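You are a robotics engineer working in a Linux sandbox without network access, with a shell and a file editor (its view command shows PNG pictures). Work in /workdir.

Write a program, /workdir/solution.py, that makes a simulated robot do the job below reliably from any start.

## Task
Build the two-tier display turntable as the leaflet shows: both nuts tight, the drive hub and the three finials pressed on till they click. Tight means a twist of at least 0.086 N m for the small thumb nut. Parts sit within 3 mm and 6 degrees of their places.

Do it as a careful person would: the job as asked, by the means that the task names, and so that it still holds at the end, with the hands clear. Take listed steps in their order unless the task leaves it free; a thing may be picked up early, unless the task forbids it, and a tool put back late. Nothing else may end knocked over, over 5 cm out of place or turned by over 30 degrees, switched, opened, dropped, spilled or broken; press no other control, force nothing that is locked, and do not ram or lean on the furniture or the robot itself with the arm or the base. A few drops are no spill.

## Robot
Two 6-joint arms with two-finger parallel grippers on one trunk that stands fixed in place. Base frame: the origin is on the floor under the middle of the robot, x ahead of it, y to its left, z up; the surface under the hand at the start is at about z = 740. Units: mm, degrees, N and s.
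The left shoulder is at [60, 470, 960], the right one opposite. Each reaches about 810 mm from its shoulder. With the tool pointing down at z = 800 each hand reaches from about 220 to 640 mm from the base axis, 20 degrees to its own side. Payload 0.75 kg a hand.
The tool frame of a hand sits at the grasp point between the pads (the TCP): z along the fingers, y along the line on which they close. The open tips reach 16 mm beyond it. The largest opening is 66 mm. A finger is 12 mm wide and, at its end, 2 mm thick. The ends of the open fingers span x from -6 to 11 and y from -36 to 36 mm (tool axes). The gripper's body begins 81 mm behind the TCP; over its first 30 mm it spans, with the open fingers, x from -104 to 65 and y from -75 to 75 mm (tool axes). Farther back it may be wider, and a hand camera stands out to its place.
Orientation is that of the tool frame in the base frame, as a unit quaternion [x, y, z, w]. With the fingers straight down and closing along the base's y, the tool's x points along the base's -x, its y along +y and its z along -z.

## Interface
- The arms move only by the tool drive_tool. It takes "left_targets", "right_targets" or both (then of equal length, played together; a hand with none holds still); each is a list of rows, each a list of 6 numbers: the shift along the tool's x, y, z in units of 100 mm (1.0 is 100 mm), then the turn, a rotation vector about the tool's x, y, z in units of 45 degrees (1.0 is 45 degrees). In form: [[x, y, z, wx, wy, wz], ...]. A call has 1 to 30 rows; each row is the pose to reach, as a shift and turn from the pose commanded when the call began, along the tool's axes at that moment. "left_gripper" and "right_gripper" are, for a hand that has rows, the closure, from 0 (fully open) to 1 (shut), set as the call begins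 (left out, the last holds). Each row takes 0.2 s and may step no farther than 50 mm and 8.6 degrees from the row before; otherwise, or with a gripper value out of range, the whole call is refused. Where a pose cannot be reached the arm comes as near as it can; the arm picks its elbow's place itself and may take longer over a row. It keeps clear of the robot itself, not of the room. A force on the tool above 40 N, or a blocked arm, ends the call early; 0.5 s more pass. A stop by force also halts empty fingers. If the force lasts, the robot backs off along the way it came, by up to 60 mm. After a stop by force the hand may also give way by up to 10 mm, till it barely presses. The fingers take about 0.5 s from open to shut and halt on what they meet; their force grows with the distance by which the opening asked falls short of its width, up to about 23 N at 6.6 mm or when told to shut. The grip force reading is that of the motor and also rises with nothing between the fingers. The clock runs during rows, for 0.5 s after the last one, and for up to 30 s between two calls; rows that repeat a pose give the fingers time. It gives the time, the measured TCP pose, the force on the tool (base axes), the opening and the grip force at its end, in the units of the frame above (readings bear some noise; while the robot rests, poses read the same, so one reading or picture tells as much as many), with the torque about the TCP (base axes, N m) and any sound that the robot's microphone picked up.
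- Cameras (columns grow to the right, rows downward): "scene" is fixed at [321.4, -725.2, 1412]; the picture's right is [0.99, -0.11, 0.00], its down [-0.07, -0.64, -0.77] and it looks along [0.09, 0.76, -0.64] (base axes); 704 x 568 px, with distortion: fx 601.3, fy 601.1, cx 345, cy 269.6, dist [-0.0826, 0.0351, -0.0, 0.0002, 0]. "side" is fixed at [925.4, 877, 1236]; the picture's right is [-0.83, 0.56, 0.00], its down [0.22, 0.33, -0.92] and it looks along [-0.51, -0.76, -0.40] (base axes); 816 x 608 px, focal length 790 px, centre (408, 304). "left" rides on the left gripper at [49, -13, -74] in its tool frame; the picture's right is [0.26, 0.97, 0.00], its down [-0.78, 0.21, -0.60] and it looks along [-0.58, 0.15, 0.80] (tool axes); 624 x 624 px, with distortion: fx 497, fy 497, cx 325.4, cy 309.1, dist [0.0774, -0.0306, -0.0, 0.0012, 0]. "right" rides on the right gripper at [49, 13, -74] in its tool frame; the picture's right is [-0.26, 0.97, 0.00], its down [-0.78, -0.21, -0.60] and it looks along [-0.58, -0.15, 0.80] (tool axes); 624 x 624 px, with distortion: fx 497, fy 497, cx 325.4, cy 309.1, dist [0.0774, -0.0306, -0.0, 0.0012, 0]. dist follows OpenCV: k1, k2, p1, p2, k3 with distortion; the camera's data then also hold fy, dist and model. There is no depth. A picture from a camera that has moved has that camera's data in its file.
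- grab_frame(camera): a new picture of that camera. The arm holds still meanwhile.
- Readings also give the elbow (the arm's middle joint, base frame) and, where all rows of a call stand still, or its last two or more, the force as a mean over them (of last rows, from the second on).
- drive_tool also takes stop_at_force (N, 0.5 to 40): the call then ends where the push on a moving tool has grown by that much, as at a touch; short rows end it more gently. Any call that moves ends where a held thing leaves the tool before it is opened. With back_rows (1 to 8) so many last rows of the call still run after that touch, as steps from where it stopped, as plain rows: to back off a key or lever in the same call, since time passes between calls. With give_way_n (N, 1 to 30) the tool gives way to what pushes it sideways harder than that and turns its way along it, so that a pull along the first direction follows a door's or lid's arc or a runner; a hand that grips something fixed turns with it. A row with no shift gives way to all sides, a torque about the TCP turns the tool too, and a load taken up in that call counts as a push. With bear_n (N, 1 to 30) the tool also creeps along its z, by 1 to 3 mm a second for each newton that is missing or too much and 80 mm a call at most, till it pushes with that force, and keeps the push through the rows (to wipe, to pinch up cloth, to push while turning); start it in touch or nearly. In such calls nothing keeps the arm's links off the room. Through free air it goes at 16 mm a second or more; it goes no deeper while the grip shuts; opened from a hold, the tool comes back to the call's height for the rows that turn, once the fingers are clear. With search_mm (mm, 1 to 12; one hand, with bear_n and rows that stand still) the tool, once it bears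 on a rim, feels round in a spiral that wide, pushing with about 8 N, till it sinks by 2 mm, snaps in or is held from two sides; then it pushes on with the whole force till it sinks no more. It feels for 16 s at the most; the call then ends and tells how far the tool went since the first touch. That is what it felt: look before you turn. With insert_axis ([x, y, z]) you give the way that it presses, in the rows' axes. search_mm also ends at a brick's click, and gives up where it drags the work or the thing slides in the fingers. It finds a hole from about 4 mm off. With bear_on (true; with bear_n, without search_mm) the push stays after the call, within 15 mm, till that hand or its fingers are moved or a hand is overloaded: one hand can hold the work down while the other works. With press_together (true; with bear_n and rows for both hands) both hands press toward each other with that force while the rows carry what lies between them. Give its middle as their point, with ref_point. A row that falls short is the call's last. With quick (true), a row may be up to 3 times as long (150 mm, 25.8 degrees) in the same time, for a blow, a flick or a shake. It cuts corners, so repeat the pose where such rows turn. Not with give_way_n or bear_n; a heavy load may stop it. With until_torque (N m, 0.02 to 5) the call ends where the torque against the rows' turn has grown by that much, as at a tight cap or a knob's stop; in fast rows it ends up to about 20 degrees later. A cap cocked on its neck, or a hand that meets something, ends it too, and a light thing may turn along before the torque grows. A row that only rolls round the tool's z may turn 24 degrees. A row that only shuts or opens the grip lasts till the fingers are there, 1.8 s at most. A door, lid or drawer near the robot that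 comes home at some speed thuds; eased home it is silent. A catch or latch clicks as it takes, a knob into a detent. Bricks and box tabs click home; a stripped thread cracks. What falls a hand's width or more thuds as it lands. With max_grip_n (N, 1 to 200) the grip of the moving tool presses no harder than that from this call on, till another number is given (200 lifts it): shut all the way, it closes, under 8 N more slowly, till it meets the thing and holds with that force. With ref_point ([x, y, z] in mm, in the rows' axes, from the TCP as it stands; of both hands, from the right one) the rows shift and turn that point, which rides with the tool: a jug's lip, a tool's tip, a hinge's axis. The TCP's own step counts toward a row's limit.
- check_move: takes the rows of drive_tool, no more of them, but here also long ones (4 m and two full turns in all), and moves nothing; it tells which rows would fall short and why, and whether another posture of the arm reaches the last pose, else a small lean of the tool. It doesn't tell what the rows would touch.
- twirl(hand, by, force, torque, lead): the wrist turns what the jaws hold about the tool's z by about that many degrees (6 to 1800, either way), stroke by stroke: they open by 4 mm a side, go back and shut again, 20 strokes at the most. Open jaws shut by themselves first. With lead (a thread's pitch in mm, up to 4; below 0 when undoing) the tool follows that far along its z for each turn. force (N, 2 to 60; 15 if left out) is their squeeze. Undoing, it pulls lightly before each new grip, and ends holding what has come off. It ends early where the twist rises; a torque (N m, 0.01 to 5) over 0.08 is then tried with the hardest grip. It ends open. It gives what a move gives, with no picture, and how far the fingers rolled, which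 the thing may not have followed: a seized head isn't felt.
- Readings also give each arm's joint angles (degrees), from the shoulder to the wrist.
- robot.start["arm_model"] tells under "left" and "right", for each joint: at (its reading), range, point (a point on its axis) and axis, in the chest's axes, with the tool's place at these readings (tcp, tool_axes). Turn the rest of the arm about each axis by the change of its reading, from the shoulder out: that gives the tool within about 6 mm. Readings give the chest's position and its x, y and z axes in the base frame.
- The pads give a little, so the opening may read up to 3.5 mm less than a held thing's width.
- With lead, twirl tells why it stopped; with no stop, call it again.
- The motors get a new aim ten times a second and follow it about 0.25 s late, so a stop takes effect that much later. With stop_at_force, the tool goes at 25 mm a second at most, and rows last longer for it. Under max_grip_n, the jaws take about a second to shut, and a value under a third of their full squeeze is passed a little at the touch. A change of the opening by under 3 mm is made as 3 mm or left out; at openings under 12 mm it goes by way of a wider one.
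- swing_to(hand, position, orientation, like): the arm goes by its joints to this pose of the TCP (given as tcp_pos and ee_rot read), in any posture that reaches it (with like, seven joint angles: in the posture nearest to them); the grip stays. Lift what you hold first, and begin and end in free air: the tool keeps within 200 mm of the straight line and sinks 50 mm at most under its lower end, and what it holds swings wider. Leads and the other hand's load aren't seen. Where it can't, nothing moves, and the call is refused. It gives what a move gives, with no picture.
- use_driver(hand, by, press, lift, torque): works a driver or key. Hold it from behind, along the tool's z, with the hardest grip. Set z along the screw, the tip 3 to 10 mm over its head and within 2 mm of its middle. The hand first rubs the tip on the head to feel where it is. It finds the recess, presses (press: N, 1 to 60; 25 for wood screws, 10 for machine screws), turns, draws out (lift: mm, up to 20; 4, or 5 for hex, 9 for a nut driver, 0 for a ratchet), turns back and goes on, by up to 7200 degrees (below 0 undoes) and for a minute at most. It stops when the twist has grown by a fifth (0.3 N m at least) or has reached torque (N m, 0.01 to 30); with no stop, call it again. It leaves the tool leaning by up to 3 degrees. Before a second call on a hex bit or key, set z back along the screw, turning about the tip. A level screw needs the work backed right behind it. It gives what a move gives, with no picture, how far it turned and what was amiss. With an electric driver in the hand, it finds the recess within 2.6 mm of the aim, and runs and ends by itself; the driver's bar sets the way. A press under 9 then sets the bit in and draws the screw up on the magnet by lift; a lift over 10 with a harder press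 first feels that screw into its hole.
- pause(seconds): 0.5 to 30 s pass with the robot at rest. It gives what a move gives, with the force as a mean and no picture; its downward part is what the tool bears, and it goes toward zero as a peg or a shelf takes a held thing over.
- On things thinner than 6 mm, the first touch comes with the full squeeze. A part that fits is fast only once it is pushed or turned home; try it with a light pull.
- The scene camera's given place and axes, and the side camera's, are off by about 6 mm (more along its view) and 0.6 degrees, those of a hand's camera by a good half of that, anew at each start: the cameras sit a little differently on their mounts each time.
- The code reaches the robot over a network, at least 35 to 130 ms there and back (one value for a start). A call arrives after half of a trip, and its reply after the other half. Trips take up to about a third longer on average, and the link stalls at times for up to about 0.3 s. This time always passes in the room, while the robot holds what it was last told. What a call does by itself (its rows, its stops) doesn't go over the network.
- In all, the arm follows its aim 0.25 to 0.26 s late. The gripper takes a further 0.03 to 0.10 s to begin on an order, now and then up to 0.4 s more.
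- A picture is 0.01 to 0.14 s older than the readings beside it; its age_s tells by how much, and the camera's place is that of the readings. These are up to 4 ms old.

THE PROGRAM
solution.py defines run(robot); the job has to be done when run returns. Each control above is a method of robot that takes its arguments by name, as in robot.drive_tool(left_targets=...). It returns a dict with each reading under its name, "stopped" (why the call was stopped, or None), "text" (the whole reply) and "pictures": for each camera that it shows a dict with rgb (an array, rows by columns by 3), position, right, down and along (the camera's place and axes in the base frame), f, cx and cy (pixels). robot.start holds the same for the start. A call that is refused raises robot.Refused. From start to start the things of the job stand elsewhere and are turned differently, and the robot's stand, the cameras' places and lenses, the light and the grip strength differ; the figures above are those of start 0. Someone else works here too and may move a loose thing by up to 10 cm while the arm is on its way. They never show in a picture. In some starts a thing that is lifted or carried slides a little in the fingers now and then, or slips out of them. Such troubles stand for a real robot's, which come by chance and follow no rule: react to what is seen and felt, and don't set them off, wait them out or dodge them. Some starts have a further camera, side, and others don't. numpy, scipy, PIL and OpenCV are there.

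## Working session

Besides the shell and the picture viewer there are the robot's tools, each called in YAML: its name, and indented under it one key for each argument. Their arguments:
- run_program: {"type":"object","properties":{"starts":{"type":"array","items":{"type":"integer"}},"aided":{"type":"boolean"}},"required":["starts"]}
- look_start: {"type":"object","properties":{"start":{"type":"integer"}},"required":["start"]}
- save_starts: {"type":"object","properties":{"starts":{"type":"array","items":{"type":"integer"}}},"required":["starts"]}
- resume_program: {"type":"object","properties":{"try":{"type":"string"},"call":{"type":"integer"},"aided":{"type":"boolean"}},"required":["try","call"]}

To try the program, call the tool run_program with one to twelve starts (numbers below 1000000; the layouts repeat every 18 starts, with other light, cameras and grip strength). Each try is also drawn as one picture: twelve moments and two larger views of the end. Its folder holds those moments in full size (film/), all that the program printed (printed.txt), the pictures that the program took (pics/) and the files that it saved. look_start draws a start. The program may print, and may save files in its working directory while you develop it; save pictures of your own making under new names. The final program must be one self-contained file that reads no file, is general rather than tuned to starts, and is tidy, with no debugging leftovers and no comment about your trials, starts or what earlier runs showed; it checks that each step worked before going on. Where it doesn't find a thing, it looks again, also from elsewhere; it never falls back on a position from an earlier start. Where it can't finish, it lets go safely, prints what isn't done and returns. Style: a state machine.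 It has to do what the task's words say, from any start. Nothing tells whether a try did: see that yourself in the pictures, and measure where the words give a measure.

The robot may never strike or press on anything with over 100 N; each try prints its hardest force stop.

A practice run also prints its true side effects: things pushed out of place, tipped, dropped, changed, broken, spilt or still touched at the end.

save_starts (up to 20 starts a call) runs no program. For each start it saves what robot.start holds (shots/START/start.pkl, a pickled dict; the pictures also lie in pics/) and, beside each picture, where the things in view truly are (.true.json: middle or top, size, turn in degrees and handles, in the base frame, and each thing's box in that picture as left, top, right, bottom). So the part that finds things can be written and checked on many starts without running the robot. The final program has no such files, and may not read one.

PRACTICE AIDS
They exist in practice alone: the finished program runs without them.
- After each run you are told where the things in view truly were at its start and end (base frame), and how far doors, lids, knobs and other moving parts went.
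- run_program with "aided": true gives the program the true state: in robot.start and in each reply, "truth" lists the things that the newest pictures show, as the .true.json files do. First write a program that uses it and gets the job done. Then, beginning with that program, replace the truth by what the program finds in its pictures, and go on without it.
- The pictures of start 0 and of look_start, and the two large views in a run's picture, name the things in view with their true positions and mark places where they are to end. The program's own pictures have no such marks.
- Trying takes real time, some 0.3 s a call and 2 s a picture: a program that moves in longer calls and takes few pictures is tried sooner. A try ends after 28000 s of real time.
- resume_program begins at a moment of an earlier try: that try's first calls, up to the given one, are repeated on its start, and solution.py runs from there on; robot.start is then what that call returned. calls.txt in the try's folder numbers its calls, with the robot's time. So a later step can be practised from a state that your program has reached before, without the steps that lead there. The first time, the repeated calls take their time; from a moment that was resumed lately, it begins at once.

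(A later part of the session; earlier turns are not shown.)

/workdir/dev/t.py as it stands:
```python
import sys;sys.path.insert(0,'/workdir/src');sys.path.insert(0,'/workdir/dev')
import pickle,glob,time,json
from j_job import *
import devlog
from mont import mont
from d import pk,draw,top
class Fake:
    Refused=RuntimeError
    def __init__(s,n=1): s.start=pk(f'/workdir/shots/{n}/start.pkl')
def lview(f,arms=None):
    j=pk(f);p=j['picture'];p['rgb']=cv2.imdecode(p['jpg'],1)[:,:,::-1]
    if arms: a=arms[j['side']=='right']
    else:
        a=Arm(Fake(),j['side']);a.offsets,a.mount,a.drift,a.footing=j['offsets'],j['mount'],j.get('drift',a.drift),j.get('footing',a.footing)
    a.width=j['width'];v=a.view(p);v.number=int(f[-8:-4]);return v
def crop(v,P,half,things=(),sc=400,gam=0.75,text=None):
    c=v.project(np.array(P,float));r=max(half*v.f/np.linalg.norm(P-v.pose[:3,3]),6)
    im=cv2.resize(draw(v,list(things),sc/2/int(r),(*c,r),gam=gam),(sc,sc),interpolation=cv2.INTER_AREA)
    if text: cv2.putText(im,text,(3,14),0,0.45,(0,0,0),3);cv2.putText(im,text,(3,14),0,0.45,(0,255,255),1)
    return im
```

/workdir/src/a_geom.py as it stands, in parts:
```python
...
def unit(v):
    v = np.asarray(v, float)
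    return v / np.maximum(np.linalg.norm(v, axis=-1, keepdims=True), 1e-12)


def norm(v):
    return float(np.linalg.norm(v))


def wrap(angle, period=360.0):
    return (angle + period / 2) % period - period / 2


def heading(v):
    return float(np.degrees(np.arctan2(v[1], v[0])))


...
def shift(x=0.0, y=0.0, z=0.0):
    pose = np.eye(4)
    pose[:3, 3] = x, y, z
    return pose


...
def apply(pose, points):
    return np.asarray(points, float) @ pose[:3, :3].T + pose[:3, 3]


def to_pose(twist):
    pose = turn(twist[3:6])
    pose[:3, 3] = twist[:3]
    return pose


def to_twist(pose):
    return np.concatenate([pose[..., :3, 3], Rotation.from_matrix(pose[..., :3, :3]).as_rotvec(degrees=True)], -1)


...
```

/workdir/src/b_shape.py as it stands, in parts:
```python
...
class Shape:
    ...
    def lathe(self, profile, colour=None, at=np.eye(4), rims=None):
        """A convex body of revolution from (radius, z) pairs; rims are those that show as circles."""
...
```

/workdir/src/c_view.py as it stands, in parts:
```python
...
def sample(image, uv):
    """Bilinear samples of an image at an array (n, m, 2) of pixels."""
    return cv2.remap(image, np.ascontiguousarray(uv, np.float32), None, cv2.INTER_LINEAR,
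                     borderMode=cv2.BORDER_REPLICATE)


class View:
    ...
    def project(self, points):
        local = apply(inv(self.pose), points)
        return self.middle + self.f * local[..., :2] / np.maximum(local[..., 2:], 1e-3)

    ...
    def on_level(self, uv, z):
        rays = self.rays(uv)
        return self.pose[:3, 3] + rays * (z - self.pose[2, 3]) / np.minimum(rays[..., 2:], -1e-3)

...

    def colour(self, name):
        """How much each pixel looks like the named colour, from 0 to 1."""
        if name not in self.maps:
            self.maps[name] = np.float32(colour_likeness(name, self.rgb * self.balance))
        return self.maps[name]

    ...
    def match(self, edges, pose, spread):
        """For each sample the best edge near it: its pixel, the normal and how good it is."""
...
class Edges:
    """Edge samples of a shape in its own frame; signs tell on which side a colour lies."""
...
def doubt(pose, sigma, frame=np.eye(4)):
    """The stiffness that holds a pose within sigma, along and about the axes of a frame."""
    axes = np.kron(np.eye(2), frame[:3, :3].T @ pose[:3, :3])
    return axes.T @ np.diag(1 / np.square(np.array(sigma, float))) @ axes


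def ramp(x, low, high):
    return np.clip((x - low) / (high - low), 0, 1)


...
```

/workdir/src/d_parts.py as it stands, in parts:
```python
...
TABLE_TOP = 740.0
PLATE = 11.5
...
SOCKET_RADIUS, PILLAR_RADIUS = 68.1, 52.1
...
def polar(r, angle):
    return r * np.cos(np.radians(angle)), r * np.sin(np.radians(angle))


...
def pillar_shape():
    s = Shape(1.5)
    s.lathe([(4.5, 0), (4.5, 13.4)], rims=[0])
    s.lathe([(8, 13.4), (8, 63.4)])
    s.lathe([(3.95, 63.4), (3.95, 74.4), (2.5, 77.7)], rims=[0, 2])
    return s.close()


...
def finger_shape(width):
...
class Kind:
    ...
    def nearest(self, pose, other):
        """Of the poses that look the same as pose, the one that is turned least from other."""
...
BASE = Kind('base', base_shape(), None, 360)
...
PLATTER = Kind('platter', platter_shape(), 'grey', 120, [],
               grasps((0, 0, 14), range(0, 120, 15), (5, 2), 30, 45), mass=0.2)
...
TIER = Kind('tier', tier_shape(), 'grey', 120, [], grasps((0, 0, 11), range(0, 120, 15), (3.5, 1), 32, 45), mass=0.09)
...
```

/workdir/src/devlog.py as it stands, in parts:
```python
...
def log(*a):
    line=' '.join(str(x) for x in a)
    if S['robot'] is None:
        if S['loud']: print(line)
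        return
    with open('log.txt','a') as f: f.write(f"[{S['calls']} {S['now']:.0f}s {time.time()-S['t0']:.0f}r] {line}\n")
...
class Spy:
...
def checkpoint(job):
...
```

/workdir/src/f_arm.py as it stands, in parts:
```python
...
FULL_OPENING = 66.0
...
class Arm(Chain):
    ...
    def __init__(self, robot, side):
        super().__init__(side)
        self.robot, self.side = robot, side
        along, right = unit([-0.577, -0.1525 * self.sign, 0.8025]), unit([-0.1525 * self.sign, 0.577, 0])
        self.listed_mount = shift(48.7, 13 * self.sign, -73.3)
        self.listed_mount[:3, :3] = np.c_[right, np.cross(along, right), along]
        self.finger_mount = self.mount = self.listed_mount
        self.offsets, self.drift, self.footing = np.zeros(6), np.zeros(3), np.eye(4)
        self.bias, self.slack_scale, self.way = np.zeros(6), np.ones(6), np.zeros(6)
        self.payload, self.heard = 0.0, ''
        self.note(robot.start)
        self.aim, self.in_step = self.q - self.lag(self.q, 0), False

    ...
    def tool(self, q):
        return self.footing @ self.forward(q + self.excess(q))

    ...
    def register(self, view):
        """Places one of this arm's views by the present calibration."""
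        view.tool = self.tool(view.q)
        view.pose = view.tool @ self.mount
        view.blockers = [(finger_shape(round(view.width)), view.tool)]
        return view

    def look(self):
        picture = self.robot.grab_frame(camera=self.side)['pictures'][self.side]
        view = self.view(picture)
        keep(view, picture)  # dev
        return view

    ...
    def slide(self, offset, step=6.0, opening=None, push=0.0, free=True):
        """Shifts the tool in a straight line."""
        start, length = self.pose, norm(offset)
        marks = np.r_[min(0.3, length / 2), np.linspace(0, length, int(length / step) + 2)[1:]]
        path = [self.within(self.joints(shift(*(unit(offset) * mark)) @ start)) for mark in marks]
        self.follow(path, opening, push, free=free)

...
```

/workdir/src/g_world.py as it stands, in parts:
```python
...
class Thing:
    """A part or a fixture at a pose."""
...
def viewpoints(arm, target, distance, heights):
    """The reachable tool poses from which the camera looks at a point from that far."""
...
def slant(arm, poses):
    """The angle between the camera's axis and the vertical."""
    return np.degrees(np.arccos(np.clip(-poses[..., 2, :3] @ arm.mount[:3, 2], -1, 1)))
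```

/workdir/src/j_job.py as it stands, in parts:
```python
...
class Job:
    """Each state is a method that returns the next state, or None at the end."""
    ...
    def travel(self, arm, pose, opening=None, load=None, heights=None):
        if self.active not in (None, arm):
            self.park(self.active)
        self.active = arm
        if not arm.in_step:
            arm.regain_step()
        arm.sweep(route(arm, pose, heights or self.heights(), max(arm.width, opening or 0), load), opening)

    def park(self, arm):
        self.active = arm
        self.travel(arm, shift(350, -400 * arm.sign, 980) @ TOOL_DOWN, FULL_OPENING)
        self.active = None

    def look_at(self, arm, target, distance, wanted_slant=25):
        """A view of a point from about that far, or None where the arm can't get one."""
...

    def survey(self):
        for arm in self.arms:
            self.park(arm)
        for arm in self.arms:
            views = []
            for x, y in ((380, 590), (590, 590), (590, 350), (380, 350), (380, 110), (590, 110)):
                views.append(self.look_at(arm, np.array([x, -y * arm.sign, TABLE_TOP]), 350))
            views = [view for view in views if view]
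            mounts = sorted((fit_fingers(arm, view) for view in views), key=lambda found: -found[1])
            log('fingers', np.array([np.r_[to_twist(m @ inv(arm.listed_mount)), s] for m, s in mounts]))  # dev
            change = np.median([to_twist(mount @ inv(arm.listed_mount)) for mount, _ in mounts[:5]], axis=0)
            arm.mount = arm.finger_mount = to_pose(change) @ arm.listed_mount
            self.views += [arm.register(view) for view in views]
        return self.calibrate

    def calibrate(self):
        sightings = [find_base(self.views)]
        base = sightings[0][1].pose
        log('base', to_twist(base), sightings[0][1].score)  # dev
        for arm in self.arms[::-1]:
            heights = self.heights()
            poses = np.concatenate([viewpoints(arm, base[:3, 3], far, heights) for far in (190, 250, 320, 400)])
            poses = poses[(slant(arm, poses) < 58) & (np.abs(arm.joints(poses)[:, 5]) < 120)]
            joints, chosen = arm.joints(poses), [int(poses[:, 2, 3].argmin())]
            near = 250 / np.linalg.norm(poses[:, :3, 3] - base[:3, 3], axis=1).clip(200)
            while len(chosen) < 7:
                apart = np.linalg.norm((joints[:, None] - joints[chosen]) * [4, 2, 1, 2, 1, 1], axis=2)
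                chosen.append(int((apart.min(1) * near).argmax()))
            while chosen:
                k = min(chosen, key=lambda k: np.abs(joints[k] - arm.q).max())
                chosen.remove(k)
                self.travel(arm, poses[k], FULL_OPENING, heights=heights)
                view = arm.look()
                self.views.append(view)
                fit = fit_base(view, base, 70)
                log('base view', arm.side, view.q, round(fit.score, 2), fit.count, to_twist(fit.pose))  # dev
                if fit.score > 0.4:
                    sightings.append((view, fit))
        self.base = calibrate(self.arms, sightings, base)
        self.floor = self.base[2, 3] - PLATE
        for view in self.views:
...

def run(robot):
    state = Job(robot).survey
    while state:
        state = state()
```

View /workdir/dev/v/a.png

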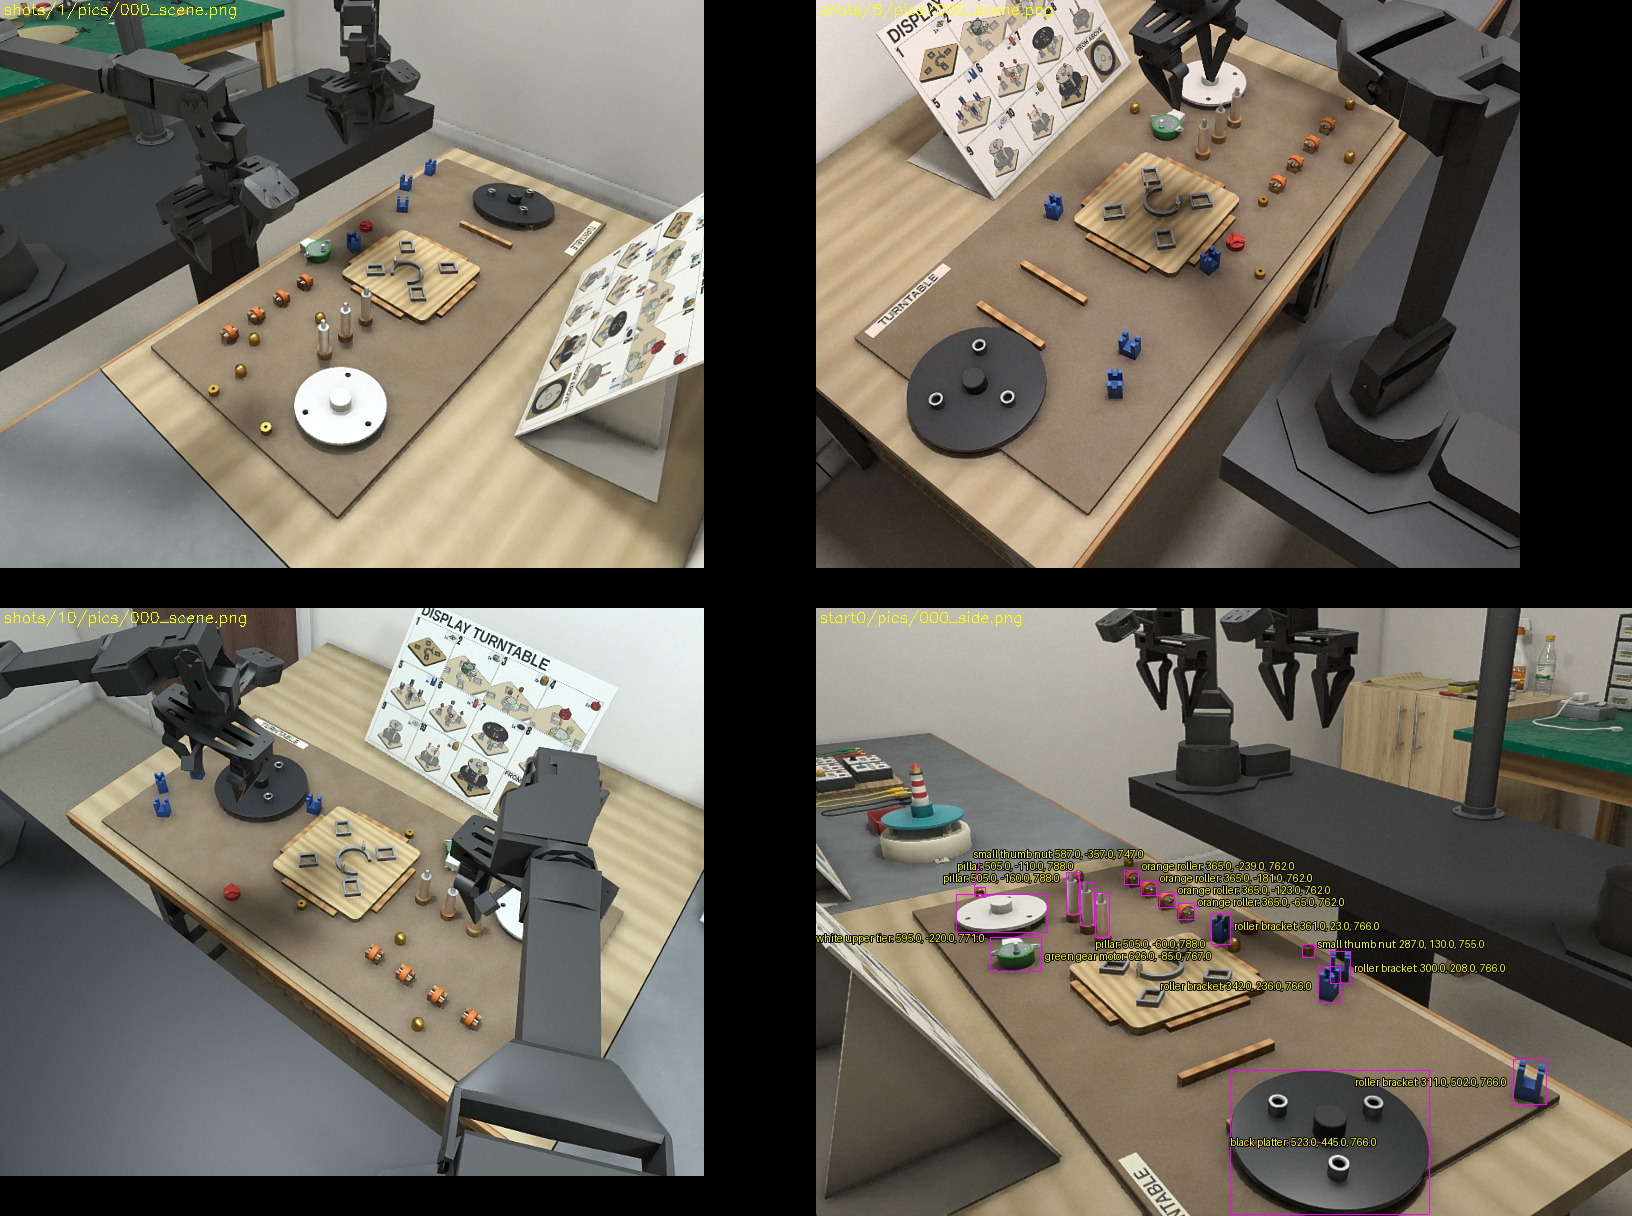

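```bash
cd /workdir; export OMP_NUM_THREADS=1 OPENBLAS_NUM_THREADS=1; cat > src/h_find.py <<'E'
from g_world import *  # dev

# ---------------------------------------------------------------------------
# Finding large things in pictures, and calibrating the arms on them
# ---------------------------------------------------------------------------

MAT_COLOUR = np.array([1.19, 1.0, 0.8])
FINGER_BIAS = to_pose([0.7, 0, -1.1, 0, 0.35, 0])


def peaks(view, kind, level, face, yaws, count=3):
    """Likely poses of a flat thing at a level, from the edges of its face at that height."""
    grid = np.stack(np.meshgrid(*[np.arange(-450, 450, 2.5)] * 2, [0], indexing='ij'), -1)[:, :, 0]
    grid += view.on_level(view.middle, level + face)
    uv = view.project(grid)
    lab = sample(cv2.GaussianBlur(view.lab, (0, 0), 1.2), uv)
    gx, gy = np.gradient(lab, axis=(0, 1))
    scale = view.bare_of_fingers(uv) / ((gx**2 + gy**2).sum(2) + (0.04 * (lab[..., 0] + 30))**2)
    fields = [cv2.GaussianBlur(np.float32(f.sum(2) * scale), (0, 0), 1.0) for f in (gx**2 - gy**2, 2 * gx * gy)]
    edges = kind.shape.edges
    edges = edges[(np.abs(edges[:, 2] - face) < 4.5) & (np.abs(edges[:, 5]) < 0.1)]
    reach = int(np.abs(edges[:, :2]).max() * 1.45 / 2.5) + 1
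    best, best_yaw = np.full(uv.shape[:2], -1.0), np.zeros(uv.shape[:2])
    for yaw in yaws:
        cells = np.round(apply(rz(yaw), edges[:, :3])[:, :2] / 2.5).astype(int) + reach
        angle = 2 * (np.arctan2(edges[:, 4], edges[:, 3]) + np.radians(yaw + 90))
        score = 0
        for field, weight in zip(fields, (np.cos(angle), np.sin(angle))):
            kernel = np.zeros((2 * reach + 1,) * 2, np.float32)
            np.add.at(kernel, tuple(cells.T), weight / len(edges))
            score = score + cv2.filter2D(field, -1, kernel, borderType=cv2.BORDER_CONSTANT)
        best_yaw[score > best] = yaw
        best = np.maximum(best, score)
    found = []
    for _ in range(count):
        i, j = np.unravel_index(best.argmax(), best.shape)
        found.append((float(best[i, j]), shift(*grid[i, j, :2], level) @ rz(best_yaw[i, j])))
        best[max(i - 8, 0):i + 9, max(j - 8, 0):j + 9] = -1
    return found


def best_yaw(view, kind, pose, others=()):
    """A disc's pose, turned about its axis to where its three holes or sleeves show."""
    edges = view.edges(kind.shape, pose, others)
    holes = kind.shape.edges[np.abs(np.linalg.norm(kind.shape.edges[:, :2], axis=1) - PILLAR_RADIUS) < 10]
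    holes = Edges(holes[:, :3], holes[:, 3:], [np.full(len(holes), None)] * 2, None)
    if len(edges.points) < 8:
        return pose
    scores = []
    for yaw in range(-60, 60, 2):
        seen = view.bare_of_fingers(view.project(apply(pose @ rz(yaw), holes.points)))
        scores.append((view.match(holes, pose @ rz(yaw), 1.5)[2] * seen).sum())
    return pose @ rz(2 * int(np.argmax(scores)) - 60)


def fit_large(view, kind, guess, reach, others=()):
    """A large thing in a view, from a guess that may be off by some pixels and, at first, in size."""
    best = None
    for nearer in (0, 12, -12, 24, -24):
        towards = unit(view.pose[:3, 3] - guess[:3, 3]) * nearer
        pose = view.slide(kind.shape, shift(*towards) @ guess, reach, others)[0]
        loose = doubt(pose, [20, 20, 20, 6, 6, 6])
        pose = view.fit(kind.shape, pose, loose, (10, 8, 6, 4, 3, 2, 1.5), others).pose
        if kind is not BASE:
            pose = best_yaw(view, kind, pose, others)
        fit = view.fit(kind.shape, pose, loose, (3, 1.5, 1.2), others)
        if best is None or fit.score > best.score:
            best = fit
        if best.score > 0.55:
            break
    return best


def find_large(views, kind):
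    """The best sighting of the base, the platter or the tier in some views, as (view, fit), or None."""
    face = {BASE: 4, PLATTER: 6, TIER: 4.9}[kind]
    yaws, turns = (range(-45, 45, 6), (0, 90, 180, 270)) if kind is BASE else (range(0, 120, 10), (0,))
    options = [(score, k, pose) for k, view in enumerate(views)
               for score, pose in peaks(view, kind, TABLE_TOP + 19, face, yaws, 2)]
    found = []
    for _, k, pose in sorted(options, key=lambda option: -option[0])[:5]:
        fit = max((fit_large(views[k], kind, pose @ rz(yaw), 8) for yaw in turns), key=lambda fit: fit.score)
        log('large', kind.name, k, round(_, 2), round(fit.score, 2), fit.count, to_twist(fit.pose))  # dev
        if fit.score > 0.45 and fit.count > 0.3 * len(kind.shape.edges) and abs(fit.pose[2, 3] - pose[2, 3]) < 35:
            found.append((views[k], fit))
            if fit.score > 0.65:
                break
    return max(found, key=lambda sighting: sighting[1].score, default=None)


def fit_fingers(arm, view):
    """The camera's pose on the gripper from the fingers' edges, and how well they fit."""
    view = copy(view)
    view.pose, view.blockers, pose = arm.listed_mount, [], np.eye(4)
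    stiffness = doubt(pose, [4, 4, 4, 0.4, 0.4, 0.4])
    fit = view.fit(finger_shape(round(view.width)), pose, stiffness, (30, 20, 12, 6, 3, 1.5, 1.2))
    return inv(fit.pose) @ arm.listed_mount, fit.score


def mat_balance(sightings, floor):
    """The gains that give the mat around the sighted things its known colour."""
    colours = []
    for view, thing, fit in sightings:
        ring = [polar(thing.kind.shape.radius + r, a) for r in (20, 35, 50) for a in range(0, 360, 6)]
        ring = np.c_[fit.pose[:2, 3] + ring, np.full(len(ring), fit.pose[2, 3] - PLATE)]
        uv = view.project(ring)
        colours.append(sample(view.rgb, uv[None])[0, view.bare_of_fingers(uv)] + 4)
    colours = np.concatenate(colours)
    return MAT_COLOUR / np.median(colours / colours[:, 1:2], axis=0)


def calibrate(arms, landmarks, sightings):
    """Finds the arms' errors and the poses of level landmarks from (view, landmark, fit) sightings."""
    arm_of = np.array([arms.index(view.arm) for view, _, _ in sightings])
    mark_of = [landmarks.index(thing) for _, thing, _ in sightings]
    joints = np.array([view.q for view, _, _ in sightings])
    cameras = np.array([inv(fit.pose) @ view.pose for view, _, fit in sightings])
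    stretch = 1 + 2 * ramp(joints[:, 2], 60, 35)
    weights = np.array([np.linalg.cholesky(inv(inv(fit.information) + np.diag(np.repeat([0.25 * s, 0.05], 3)**2))).T
                        for (_, _, fit), s in zip(sightings, stretch)])
    level = [shift(*thing.pose[:3, 3]) @ rz(heading(thing.pose[:, 0])) for thing in landmarks]
    per_arm = [1.5, 1.5, 1.5, 5, 4, 4] + [8] * 3 + [1] * 3 + [0.6, 0.6, 0.6, 0.12, 0.12, 0.08]
    expected = np.r_[per_arm, per_arm, np.tile([30, 30, 30, 0.05, 0.05, 10], len(landmarks))]

    def adopt(x):
        for arm, (offsets, place, mount) in zip(arms, x[:36].reshape(2, 3, 6)):
            arm.offsets, arm.drift, arm.footing = offsets, place[:3], shift(*place[3:])
            arm.mount = to_pose(mount) @ arm.finger_mount
        for thing, pose, change in zip(landmarks, level, x[36:].reshape(-1, 6)):
            thing.pose = pose @ to_pose(change)

    def misses(x):
        adopt(x)
        seen_from = np.zeros_like(cameras)
        for i, arm in enumerate(arms):
            seen_from[arm_of == i] = arm.tool(joints[arm_of == i]) @ arm.mount
        marks = np.array([thing.pose for thing in landmarks])[mark_of]
        twists = to_twist(cameras @ inv(seen_from) @ marks)
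        twists[:, 5] = wrap(twists[:, 5], np.array([thing.kind.period for thing in landmarks])[mark_of])
        return np.r_[(weights @ twists[..., None]).ravel(), x / expected]

    x = least_squares(misses, 0 * expected, x_scale=expected, loss='soft_l1', f_scale=20, max_nfev=30).x
    x = least_squares(misses, x, x_scale=expected, loss='cauchy', f_scale=3, max_nfev=30).x
    log('calibrated', len(sightings), 'rms', misses(x)[:-len(x)].reshape(-1, 6).std(1).round(1), x[:36].reshape(6, 6),  # dev
        [to_twist(t.pose) for t in landmarks])  # dev
    adopt(x)
E
python - <<'E'
def sub(f,a,b,n=1):
    s=open(f).read();assert a in s,(f,a);open(f,'w').write(s.replace(a,b) if n==0 else s.replace(a,b,n))
sub('src/c_view.py','''    def colour(self, name):''','''    def bare_of_fingers(self, uv):
        """Whether pixels show the scene rather than the hand."""
        if 'scene' not in self.maps:
            self.maps['scene'] = self.valid.copy()
            for shape, pose in self.blockers:
                for solid in shape.solids:
                    corners = np.int32(self.project(apply(pose, solid)).clip(-9999, 9999))
                    cv2.fillConvexPoly(self.maps['scene'], cv2.convexHull(corners), 0)
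            self.maps['scene'] = cv2.erode(self.maps['scene'], np.ones((9, 9)))
        pixel = np.clip(np.round(uv), 0, self.size - 1).astype(int)
        return self.maps['scene'][pixel[..., 1], pixel[..., 0]] > 0

    def colour(self, name):''')
sub('src/f_arm.py','''        view.blockers = [(finger_shape(round(view.width)), view.tool)]
''','''        view.blockers = [(finger_shape(round(view.width)), view.tool)]
        view.balance, view.maps = np.float32(self.balance), {}
''')
sub('src/f_arm.py',"        self.payload, self.heard = 0.0, ''","        self.payload, self.heard, self.balance = 0.0, '', np.ones(3)")
sub('src/d_parts.py','''    s.lathe([(8, 13.4), (8, 63.4)])
    s.lathe([(3.95, 63.4), (3.95, 74.4), (2.5, 77.7)], rims=[0, 2])''','''    s.lathe([(8, 13.4), (8, 63.2)], rims=[0])
    s.lathe([(8, 63.2), (8, 63.4)], 'grey', rims=[1])
    s.lathe([(3.95, 63.4), (3.95, 74.4), (2.5, 77.7)], 'grey', rims=[0, 2])''')
sub('dev/t.py',"    a.width=j['width']","    if not arms: a.balance=j.get('balance',a.balance)\n    a.width=j['width']")
s=open('src/j_job.py').read()
a=s.index('    def survey(self):');b=s.index('def run(robot)')
s=s[:a]+'''    def survey(self):
        for arm in self.arms:
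            self.park(arm)
        for arm in self.arms:
            views = []
            for x, y in ((380, 590), (590, 590), (590, 350), (380, 350), (380, 110), (590, 110)):
                views.append(self.look_at(arm, np.array([x, -y * arm.sign, TABLE_TOP]), 350))
            views = [view for view in views if view]
            mounts = sorted((fit_fingers(arm, view) for view in views), key=lambda found: -found[1])
            change = np.median([to_twist(mount @ inv(arm.listed_mount)) for mount, _ in mounts[:5]], axis=0)
            arm.mount = arm.finger_mount = FINGER_BIAS @ to_pose(change) @ arm.listed_mount
            self.views += [arm.register(view) for view in views]
        return self.calibrate

    def calibrate(self):
        landmarks, sightings = [], []
        for kind in (BASE, TIER):
            view, fit = find_large(self.views, kind)
            landmarks.append(Thing(kind, fit.pose))
            sightings.append((view, landmarks[-1], fit))
        heights = self.heights()
        for arm in self.arms[::-1]:
            options = [(pose, thing, far) for thing in landmarks for far in (190, 250, 320, 400)
                       for pose in viewpoints(arm, thing.centre, far, heights) if slant(arm, pose) < 58]
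            joints = arm.joints(np.array([pose for pose, _, _ in options]))
            worth = np.array([(1 if thing.kind is BASE else 0.6) * 250 / max(far, 250) for _, thing, far in options])
            worth *= (0.5 + 0.5 * ramp(joints[:, 2], 35, 55)) * (np.abs(joints[:, 5]) < 120)
            chosen = [int(worth.argmax())]
            while len(chosen) < 8:
                apart = np.linalg.norm((joints[:, None] - joints[chosen]) * [3, 2, 1, 2, 1, 1], axis=2)
                chosen.append(int((apart.min(1) * worth).argmax()))
            while chosen:
                k = min(chosen, key=lambda k: np.abs(joints[k] - arm.q).max())
                chosen.remove(k)
                self.travel(arm, options[k][0], FULL_OPENING, heights=heights)
                self.views.append(arm.look())
        for rough in (True, False):
            known = [view for view, _, _ in sightings] if rough else []
            sightings = sightings if rough else []
            for view in self.views:
                for thing in landmarks:
                    if view not in known and view.bare_of_fingers(view.project(thing.centre) + np.array([[0, 0], [0, -60]])).any():
                        fit = fit_large(view, thing.kind, thing.pose, 90 if rough else 12)
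                        log('sight', view.arm.side, thing.kind.name, view.q, round(fit.score, 2), fit.count, to_twist(fit.pose))  # dev
                        if fit.score > 0.45 and fit.count > 0.25 * len(thing.kind.shape.edges):
                            fit.pose = thing.kind.nearest(fit.pose, thing.pose)
                            sightings.append((view, thing, fit))
            for arm in self.arms:
                arm.balance = mat_balance([s for s in sightings if s[0].arm is arm], 0)
            calibrate(self.arms, landmarks, sightings)
            for view in self.views:
                view.arm.register(view)
        self.base, self.tier = landmarks
        self.floor = self.base.pose[2, 3] - PLATE
        log('balance', [arm.balance for arm in self.arms])  # dev
        checkpoint(self)  # dev
        return None


'''+s[b:]
open('src/j_job.py','w').write(s)
E
cat > dev/c2.py <<'E'
from t import *
run=sys.argv[1]
job=Job(Fake());t0=time.time()
V=[lview(f,job.arms) for f in sorted(glob.glob(f'runs/{run}/views/*.pkl'))]
for arm in job.arms:
    vs=[v for v in V if v.arm is arm][:6]
    mounts = sorted((fit_fingers(arm, view) for view in vs), key=lambda found: -found[1])
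    change = np.median([to_twist(mount @ inv(arm.listed_mount)) for mount, _ in mounts[:5]], axis=0)
    arm.mount = arm.finger_mount = FINGER_BIAS @ to_pose(change) @ arm.listed_mount
job.views=[v.arm.register(v) for v in V]
job.travel=lambda *a,**k:None
for a in job.arms: a.look=lambda:job.views.pop()
job.calibrate();print(time.time()-t0)
E
python dev/c2.py 011_start10 | cut -c1-220 | tail -50
```

```text
sight right base [  56.41   39.18   67.88  -39.58   55.15 -105.61] 0.77 948 [487.1   -6.73 760.34   1.26   0.54  -0.57]
sight right base [ 45.17  15.67 102.5    4.83  46.48 -17.84] 0.74 921 [491.03  -8.82 763.59   0.7    0.27  -1.12]
sight right base [60.34 21.72 93.04 -9.65 52.23 35.43] 0.76 942 [488.36  -9.63 761.05   0.69   0.52  -1.09]
sight right base [53.9  53.64 37.26 -0.41 88.62 39.4 ] 0.77 989 [487.75  -8.05 760.22   0.71   0.46  -0.7 ]
sight right base [ 35.24  48.58  50.37  37.01  61.33 112.18] 0.74 973 [488.53  -7.22 763.02   0.96   0.58  -0.65]
sight left base [ 45.9   15.46 102.93   5.05  46.34 -16.99] 0.76 979 [484.85 -27.84 784.82  -6.42   0.72   0.36]
sight left tier [ 45.9   15.46 102.93   5.05  46.34 -16.99] 0.59 355 [ 592.37 -335.79  818.59   -6.58    0.64   -0.08]
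sight left base [ 31.02  25.18  87.1   15.76  60.22 -66.1 ] 0.73 994 [493.14 -29.54 796.98  -7.64  -1.11   0.15]
sight left tier [ 31.02  25.18  87.1   15.76  60.22 -66.1 ] 0.75 358 [ 598.46 -335.19  840.8    -7.69   -1.15    0.26]
sight left base [ 41.02  50.77  41.68   0.11  87.31 -63.81] 0.73 997 [474.37 -34.81 779.26  -7.85   1.85  -3.75]
sight left tier [ 41.02  50.77  41.68   0.11  87.31 -63.81] 0.29 180 [ 652.18 -289.88  751.43    7.3     0.4     5.42]
sight left base [  56.65   42.6    59.78  -38.46   59.35 -108.45] 0.79 972 [467.77 -17.58 757.65  -3.37   4.54  -2.99]
sight left base [55.32 54.42 35.17 -0.18 90.29 40.24] 0.77 885 [472.35 -43.66 760.14  -7.     3.87  -4.22]
sight left base [ 67.22  30.53  78.29 -13.91  61.8   58.1 ] 0.78 987 [464.67 -31.6  749.86  -4.76   4.63  -1.72]
sight left base [ 37.03  52.07  41.95  34.3   64.24 117.29] 0.75 952 [497.28 -32.17 782.35  -7.97  -1.26  -0.7 ]
calibrated 22 rms [0.2 0.2 0.3 1.1 0.5 0.5 0.2 0.2 0.2 0.4 0.5 0.3 0.5 0.2 0.3 0.7 0.7 1.1 0.7 1.4 1.3 1.2] [[  2.18   0.12   0.27  -6.93   3.67   5.11]
 [ 17.08 -10.16  -3.22  -0.05   0.12   0.03]
 [ -0.11  -0.06  -0.81   0.08   0.03  -0.  ]
 [  0.13   0.03   0.26  -0.81   0.21  -0.41]
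 [  3.62  -2.88  -0.18   0.05  -0.11  -0.03]
 [  0.47   0.1   -0.32  -0.15  -0.02  -0.  ]] [array([491.76, -14.32, 759.61,  -0.02,   0.08,  -0.13]), array([ 596.03, -324.73,  760.06,   -0.03,    0.01,   -0.19])]
sight left base [ 51.29   6.68 100.67  -1.13  81.03  -8.22] 0.72 975 [491.81 -14.54 759.36  -0.01   0.14  -0.19]
sight right tier [ 14.65  27.72  66.86  -8.09  99.23 -30.52] 0.8 342 [ 596.1  -324.77  760.09    0.18   -0.03   -0.15]
sight right tier [ 28.4   -5.63 113.63   3.86  87.54  12.79] 0.72 300 [ 595.16 -324.88  760.6    -0.03    0.09   -0.2 ]
sight right base [ 51.72   6.77 100.19  -1.36  81.19  -8.04] 0.72 1008 [491.52 -14.51 759.89  -0.08   0.13  -0.14]
sight right tier [ 33.58  39.34  48.61  -3.4   98.86 -26.94] 0.57 219 [ 596.01 -324.34  759.96   -0.06    0.3    -0.21]
sight right base [ 42.96  45.57  53.08  -0.05  81.81 -46.79] 0.71 977 [491.79 -14.45 759.43  -0.02   0.11  -0.13]
sight right base [ 25.91  49.81  42.46  15.75  88.45 -94.43] 0.69 931 [491.62 -14.56 759.54  -0.01   0.02  -0.18]
sight right base [  56.41   39.18   67.88  -39.58   55.15 -105.61] 0.76 948 [491.78 -14.26 759.59   0.05   0.13  -0.1 ]
sight right base [ 45.17  15.67 102.5    4.83  46.48 -17.84] 0.72 921 [491.48 -14.55 759.95  -0.11   0.15  -0.15]
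sight right base [60.34 21.72 93.04 -9.65 52.23 35.43] 0.72 940 [491.72 -14.38 759.98  -0.06   0.12  -0.21]
sight right base [53.9  53.64 37.26 -0.41 88.62 39.4 ] 0.74 988 [491.96 -14.1  759.25  -0.02   0.12  -0.14]
sight right base [ 35.24  48.58  50.37  37.01  61.33 112.18] 0.73 972 [491.92 -14.29 759.31   0.04   0.11  -0.06]
sight left base [ 45.9   15.46 102.93   5.05  46.34 -16.99] 0.74 979 [491.63 -14.15 759.78  -0.01   0.16  -0.15]
sight left tier [ 45.9   15.46 102.93   5.05  46.34 -16.99] 0.56 355 [ 596.09 -324.82  760.03   -0.14    0.1    -0.42]
sight left base [ 31.02  25.18  87.1   15.76  60.22 -66.1 ] 0.71 994 [491.83 -14.19 759.33  -0.17   0.15  -0.18]
sight left tier [ 31.02  25.18  87.1   15.76  60.22 -66.1 ] 0.7 358 [ 595.87 -323.71  760.62   -0.21    0.1    -0.08]
sight left base [ 41.02  50.77  41.68   0.11  87.31 -63.81] 0.72 997 [491.06 -16.33 757.99  -0.03   0.05  -0.2 ]
sight left base [  56.65   42.6    59.78  -38.46   59.35 -108.45] 0.78 971 [491.7  -14.27 760.14  -0.12   0.05  -0.14]
sight left base [55.32 54.42 35.17 -0.18 90.29 40.24] 0.74 882 [489.95 -15.84 757.97  -0.03   0.27  -0.15]
sight left base [ 67.22  30.53  78.29 -13.91  61.8   58.1 ] 0.74 984 [492.07 -14.18 760.48  -0.05   0.    -0.1 ]
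sight left base [ 37.03  52.07  41.95  34.3   64.24 117.29] 0.75 952 [491.61 -15.53 757.85  -0.09   0.12  -0.09]
calibrated 21 rms [0.3 0.3 0.6 0.2 0.5 0.2 0.2 0.2 0.4 0.4 0.3 0.5 0.2 0.3 0.9 0.6 1.1 0.6 1.5 1.2 1.2] [[ 2.19  0.21  0.17 -6.94  3.68  5.08]
 [17.41 -9.43 -3.17 -0.05  0.11  0.04]
 [-0.14  0.02 -0.62  0.07  0.04 -0.  ]
 [ 0.08  0.01  0.26 -0.82  0.21 -0.41]
 [ 3.82 -2.22 -0.64  0.04 -0.11 -0.04]
 [ 0.45  0.11 -0.32 -0.15 -0.02 -0.  ]] [array([492.37, -14.03, 759.31,  -0.01,   0.06,  -0.19]), array([ 596.41, -324.53,  759.69,   -0.02,    0.  ,   -0.24])]
balance [array([1.05, 1.  , 0.99]), array([1.04, 1.  , 0.99])]
16.357573986053467
```

```bash
cd /workdir; export OMP_NUM_THREADS=1 OPENBLAS_NUM_THREADS=1; python - <<'E'
def sub(f,a,b,n=1):
    s=open(f).read();assert a in s,(f,a);open(f,'w').write(s.replace(a,b) if n==0 else s.replace(a,b,n))
sub('src/j_job.py',"                        log('sight'","                        if 0: log('sight'")
E
cat > solution.py <<'E'
import os,sys
os.environ['OMP_NUM_THREADS']=os.environ['OPENBLAS_NUM_THREADS']='1'
sys.path.insert(0,'/workdir/src')
import devlog,j_job
def run(robot):
    j_job.run(devlog.Spy(robot))
E
cp solution.py dev/sol_dev.py
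```

```text
(no output)
```

run_program:
  starts: [0,3,8,12,13,17]

```text
start 0: the program ran to its end; ended at 116 s after 63 calls; force stops 0; side effects: none; picture: runs/013_start0/film.png
truly, at the start (base frame, mm): green gear motor middle [626.0, -85.0, 767.0], turned -101.0 degrees; roller bracket middle [300.0, 208.0, 766.0], turned 138.0 degrees; orange roller middle [365.0, -65.0, 762.0], turned -179.0 degrees; roller bracket middle [361.0, 23.0, 766.0], turned 29.0 degrees; orange roller middle [365.0, -123.0, 762.0], turned -179.0 degrees; roller bracket middle [311.0, 502.0, 766.0], turned 119.0 degrees; orange roller middle [365.0, -181.0, 762.0], turned -179.0 degrees; roller bracket middle [342.0, 236.0, 766.0], turned 29.0 degrees; orange roller middle [365.0, -239.0, 762.0], turned -179.0 degrees; black platter middle [523.0, 445.0, 766.0], turned -32.0 degrees; pillar middle [505.0, -60.0, 788.0], turned -90.0 degrees; pillar middle [505.0, -110.0, 788.0], turned -90.0 degrees; pillar middle [505.0, -160.0, 788.0], turned -90.0 degrees; white upper tier middle [595.0, -220.0, 771.0], turned -90.0 degrees; small thumb nut middle [287.0, 130.0, 755.0], turned 142.0 degrees; small thumb nut middle [587.0, -357.0, 747.0], turned 173.0 degrees
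truly, at the end (base frame, mm): green gear motor middle [626.0, -85.0, 767.0], turned -101.0 degrees; roller bracket middle [300.0, 208.0, 766.0], turned 138.0 degrees; orange roller middle [365.0, -65.0, 762.0], turned -179.0 degrees; roller bracket middle [361.0, 23.0, 766.0], turned 29.0 degrees; orange roller middle [365.0, -123.0, 762.0], turned -179.0 degrees; roller bracket middle [311.0, 502.0, 766.0], turned 119.0 degrees; orange roller middle [365.0, -181.0, 762.0], turned -179.0 degrees; roller bracket middle [342.0, 236.0, 766.0], turned 29.0 degrees; orange roller middle [365.0, -239.0, 762.0], turned -179.0 degrees; black platter middle [523.0, 445.0, 766.0], turned -32.0 degrees; pillar middle [505.0, -60.0, 788.0], turned -90.0 degrees; pillar middle [505.0, -110.0, 788.0], turned -90.0 degrees; pillar middle [505.0, -160.0, 788.0], turned -90.0 degrees; white upper tier middle [595.0, -220.0, 771.0], turned -90.0 degrees; small thumb nut middle [287.0, 130.0, 755.0], turned 142.0 degrees; small thumb nut middle [587.0, -357.0, 747.0], turned 173.0 degrees

start 3: the program ran to its end; ended at 114 s after 63 calls; force stops 0; side effects: none; picture: runs/013_start3/film.png
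truly, at the start (base frame, mm): green gear motor middle [644.0, 144.0, 767.0], turned 69.0 degrees; roller bracket middle [316.0, 148.0, 766.0], turned -68.0 degrees; orange roller middle [365.0, -15.0, 762.0], turned -178.0 degrees; roller bracket middle [297.0, 478.0, 766.0], turned 58.0 degrees; orange roller middle [365.0, -73.0, 762.0], turned -178.0 degrees; roller bracket middle [410.0, 597.0, 749.0], turned 5.0 degrees; orange roller middle [365.0, -131.0, 762.0], turned -178.0 degrees; roller bracket middle [395.0, 306.0, 766.0], turned 173.0 degrees; orange roller middle [365.0, -189.0, 762.0], turned -178.0 degrees; black platter middle [564.0, 464.0, 768.0], turned 142.0 degrees; pillar middle [505.0, -10.0, 788.0], turned -90.0 degrees; pillar middle [505.0, -60.0, 788.0], turned -90.0 degrees; pillar middle [505.0, -110.0, 788.0], turned -90.0 degrees; white upper tier middle [595.0, -170.0, 771.0], turned -90.0 degrees; small thumb nut middle [463.0, -31.0, 755.0], turned -156.0 degrees; small thumb nut middle [360.0, 151.0, 755.0], turned 19.0 degrees
truly, at the end (base frame, mm): green gear motor middle [644.0, 144.0, 767.0], turned 69.0 degrees; roller bracket middle [316.0, 148.0, 766.0], turned -68.0 degrees; orange roller middle [365.0, -15.0, 762.0], turned -178.0 degrees; roller bracket middle [297.0, 478.0, 766.0], turned 58.0 degrees; orange roller middle [365.0, -73.0, 762.0], turned -178.0 degrees; roller bracket middle [410.0, 597.0, 749.0], turned 5.0 degrees; orange roller middle [365.0, -131.0, 762.0], turned -178.0 degrees; roller bracket middle [395.0, 306.0, 766.0], turned 173.0 degrees; orange roller middle [365.0, -189.0, 762.0], turned -178.0 degrees; black platter middle [564.0, 464.0, 768.0], turned 142.0 degrees; pillar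 middle [505.0, -10.0, 788.0], turned -90.0 degrees; pillar middle [505.0, -60.0, 788.0], turned -90.0 degrees; pillar middle [505.0, -110.0, 788.0], turned -90.0 degrees; white upper tier middle [595.0, -170.0, 771.0], turned -90.0 degrees; small thumb nut middle [463.0, -31.0, 755.0], turned -156.0 degrees; small thumb nut middle [360.0, 151.0, 755.0], turned 19.0 degrees

start 8: the program ran to its end; ended at 95 s after 62 calls; force stops 0; side effects: none; picture: runs/013_start8/film.png
truly, at the start (base frame, mm): green gear motor middle [590.0, 114.0, 767.0], turned -90.0 degrees; roller bracket middle [619.0, 384.0, 766.0], turned 107.0 degrees; orange roller middle [365.0, 135.0, 762.0], turned -170.0 degrees; roller bracket middle [364.0, 335.0, 766.0], turned 81.0 degrees; orange roller middle [365.0, 77.0, 762.0], turned -170.0 degrees; roller bracket middle [372.0, 516.0, 766.0], turned -170.0 degrees; orange roller middle [365.0, 19.0, 762.0], turned -170.0 degrees; roller bracket middle [352.0, 573.0, 766.0], turned -54.0 degrees; orange roller middle [365.0, -39.0, 762.0], turned -170.0 degrees; black platter middle [499.0, 676.0, 765.0], turned 98.0 degrees; pillar middle [505.0, 140.0, 788.0], turned -90.0 degrees; pillar middle [505.0, 90.0, 788.0], turned -90.0 degrees; pillar middle [505.0, 40.0, 788.0], turned -90.0 degrees; white upper tier middle [595.0, -20.0, 771.0], turned -90.0 degrees; small thumb nut middle [297.0, 305.0, 755.0], turned -16.0 degrees; small thumb nut middle [366.0, 178.0, 755.0], turned -127.0 degrees
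truly, at the end (base frame, mm): green gear motor middle [590.0, 114.0, 767.0], turned -90.0 degrees; roller bracket middle [619.0, 384.0, 766.0], turned 107.0 degrees; orange roller middle [365.0, 135.0, 762.0], turned -170.0 degrees; roller bracket middle [364.0, 335.0, 766.0], turned 81.0 degrees; orange roller middle [365.0, 77.0, 762.0], turned -170.0 degrees; roller bracket middle [372.0, 516.0, 766.0], turned -170.0 degrees; orange roller middle [365.0, 19.0, 762.0], turned -170.0 degrees; roller bracket middle [352.0, 573.0, 766.0], turned -54.0 degrees; orange roller middle [365.0, -39.0, 762.0], turned -170.0 degrees; black platter middle [499.0, 676.0, 765.0], turned 98.0 degrees; pillar middle [505.0, 140.0, 788.0], turned -90.0 degrees; pillar middle [505.0, 90.0, 788.0], turned -90.0 degrees; pillar middle [505.0, 40.0, 788.0], turned -90.0 degrees; white upper tier middle [595.0, -20.0, 771.0], turned -90.0 degrees; small thumb nut middle [297.0, 305.0, 755.0], turned -16.0 degrees; small thumb nut middle [366.0, 178.0, 755.0], turned -127.0 degrees

start 12: the program ran to its end; ended at 111 s after 62 calls; force stops 0; side effects: none; picture: runs/013_start12/film.png
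truly, at the start (base frame, mm): green gear motor middle [530.0, -253.0, 764.0], turned 9.0 degrees; roller bracket middle [361.0, 131.0, 766.0], turned -31.0 degrees; orange roller middle [365.0, 35.0, 762.0], turned 170.0 degrees; roller bracket middle [385.0, 360.0, 766.0], turned 101.0 degrees; orange roller middle [365.0, -23.0, 762.0], turned 170.0 degrees; roller bracket middle [324.0, 421.0, 766.0], turned 123.0 degrees; orange roller middle [365.0, -81.0, 762.0], turned 170.0 degrees; roller bracket middle [516.0, 329.0, 766.0], turned -91.0 degrees; orange roller middle [365.0, -139.0, 762.0], turned 170.0 degrees; black platter middle [527.0, 544.0, 766.0], turned -19.0 degrees; pillar middle [505.0, 40.0, 788.0], turned -90.0 degrees; pillar middle [505.0, -10.0, 788.0], turned -90.0 degrees; pillar middle [505.0, -60.0, 788.0], turned -90.0 degrees; white upper tier middle [595.0, -120.0, 771.0], turned -90.0 degrees; small thumb nut middle [579.0, 41.0, 755.0], turned -40.0 degrees; small thumb nut middle [659.0, 168.0, 755.0], turned -170.0 degrees
truly, at the end (base frame, mm): green gear motor middle [530.0, -253.0, 764.0], turned 9.0 degrees; roller bracket middle [361.0, 131.0, 766.0], turned -31.0 degrees; orange roller middle [365.0, 35.0, 762.0], turned 170.0 degrees; roller bracket middle [385.0, 360.0, 766.0], turned 101.0 degrees; orange roller middle [365.0, -23.0, 762.0], turned 170.0 degrees; roller bracket middle [324.0, 421.0, 766.0], turned 123.0 degrees; orange roller middle [365.0, -81.0, 762.0], turned 170.0 degrees; roller bracket middle [516.0, 329.0, 766.0], turned -91.0 degrees; orange roller middle [365.0, -139.0, 762.0], turned 170.0 degrees; black platter middle [527.0, 544.0, 766.0], turned -19.0 degrees; pillar middle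 [505.0, 40.0, 788.0], turned -90.0 degrees; pillar middle [505.0, -10.0, 788.0], turned -90.0 degrees; pillar middle [505.0, -60.0, 788.0], turned -90.0 degrees; white upper tier middle [595.0, -120.0, 771.0], turned -90.0 degrees; small thumb nut middle [579.0, 41.0, 755.0], turned -40.0 degrees; small thumb nut middle [659.0, 168.0, 755.0], turned -170.0 degrees

start 13: the program ran to its end; ended at 92 s after 62 calls; force stops 0; side effects: none; picture: runs/013_start13/film.png
truly, at the start (base frame, mm): green gear motor middle [612.0, 81.0, 767.0], turned -90.0 degrees; roller bracket middle [377.0, 301.0, 766.0], turned -170.0 degrees; orange roller middle [415.0, 85.0, 762.0], turned 175.0 degrees; roller bracket middle [648.0, 400.0, 766.0], turned -172.0 degrees; orange roller middle [415.0, 27.0, 762.0], turned 175.0 degrees; roller bracket middle [377.0, 237.0, 766.0], turned -121.0 degrees; orange roller middle [415.0, -31.0, 762.0], turned 175.0 degrees; roller bracket middle [369.0, 379.0, 766.0], turned -21.0 degrees; orange roller middle [415.0, -89.0, 762.0], turned 175.0 degrees; black platter middle [573.0, 604.0, 766.0], turned 127.0 degrees; pillar middle [555.0, 90.0, 788.0], turned -90.0 degrees; pillar middle [555.0, 40.0, 788.0], turned -90.0 degrees; pillar middle [555.0, -10.0, 788.0], turned -90.0 degrees; white upper tier middle [645.0, -70.0, 771.0], turned -90.0 degrees; small thumb nut middle [699.0, 301.0, 755.0], turned 156.0 degrees; small thumb nut middle [558.0, -187.0, 755.0], turned 54.0 degrees
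truly, at the end (base frame, mm): green gear motor middle [612.0, 81.0, 767.0], turned -90.0 degrees; roller bracket middle [377.0, 301.0, 766.0], turned -170.0 degrees; orange roller middle [415.0, 85.0, 762.0], turned 175.0 degrees; roller bracket middle [648.0, 400.0, 766.0], turned -172.0 degrees; orange roller middle [415.0, 27.0, 762.0], turned 175.0 degrees; roller bracket middle [377.0, 237.0, 766.0], turned -121.0 degrees; orange roller middle [415.0, -31.0, 762.0], turned 175.0 degrees; roller bracket middle [369.0, 379.0, 766.0], turned -21.0 degrees; orange roller middle [415.0, -89.0, 762.0], turned 175.0 degrees; black platter middle [573.0, 604.0, 766.0], turned 127.0 degrees; pillar middle [555.0, 90.0, 788.0], turned -90.0 degrees; pillar middle [555.0, 40.0, 788.0], turned -90.0 degrees; pillar middle [555.0, -10.0, 788.0], turned -90.0 degrees; white upper tier middle [645.0, -70.0, 771.0], turned -90.0 degrees; small thumb nut middle [699.0, 301.0, 755.0], turned 156.0 degrees; small thumb nut middle [558.0, -187.0, 755.0], turned 54.0 degrees

start 17: the program ran to its end; ended at 100 s after 63 calls; force stops 0; side effects: none; picture: runs/013_start17/film.png
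truly, at the start (base frame, mm): green gear motor middle [435.0, -130.0, 767.0], turned 15.0 degrees; roller bracket middle [336.0, 449.0, 766.0], turned -171.0 degrees; orange roller middle [365.0, 135.0, 762.0], turned -155.0 degrees; roller bracket middle [299.0, 232.0, 766.0], turned -119.0 degrees; orange roller middle [365.0, 77.0, 762.0], turned -154.0 degrees; roller bracket middle [492.0, 413.0, 766.0], turned -73.0 degrees; orange roller middle [365.0, 19.0, 762.0], turned -154.0 degrees; roller bracket middle [331.0, 660.0, 766.0], turned -72.0 degrees; orange roller middle [365.0, -39.0, 762.0], turned -154.0 degrees; black platter middle [530.0, 606.0, 769.0], turned 109.0 degrees; pillar middle [505.0, 140.0, 788.0], turned -90.0 degrees; pillar middle [505.0, 90.0, 788.0], turned -90.0 degrees; pillar middle [505.0, 40.0, 788.0], turned -90.0 degrees; white upper tier middle [595.0, -20.0, 771.0], turned -90.0 degrees; small thumb nut middle [314.0, -35.0, 755.0], turned -122.0 degrees; small thumb nut middle [617.0, -112.0, 755.0], turned -66.0 degrees
truly, at the end (base frame, mm): green gear motor middle [435.0, -130.0, 767.0], turned 15.0 degrees; roller bracket middle [336.0, 449.0, 766.0], turned -171.0 degrees; orange roller middle [365.0, 135.0, 762.0], turned -155.0 degrees; roller bracket middle [299.0, 232.0, 766.0], turned -119.0 degrees; orange roller middle [365.0, 77.0, 762.0], turned -154.0 degrees; roller bracket middle [492.0, 413.0, 766.0], turned -73.0 degrees; orange roller middle [365.0, 19.0, 762.0], turned -154.0 degrees; roller bracket middle [331.0, 660.0, 766.0], turned -72.0 degrees; orange roller middle [365.0, -39.0, 762.0], turned -154.0 degrees; black platter middle [530.0, 606.0, 769.0], turned 109.0 degrees; pillar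 middle [505.0, 140.0, 788.0], turned -90.0 degrees; pillar middle [505.0, 90.0, 788.0], turned -90.0 degrees; pillar middle [505.0, 40.0, 788.0], turned -90.0 degrees; white upper tier middle [595.0, -20.0, 771.0], turned -90.0 degrees; small thumb nut middle [314.0, -35.0, 755.0], turned -122.0 degrees; small thumb nut middle [617.0, -112.0, 755.0], turned -66.0 degrees
```

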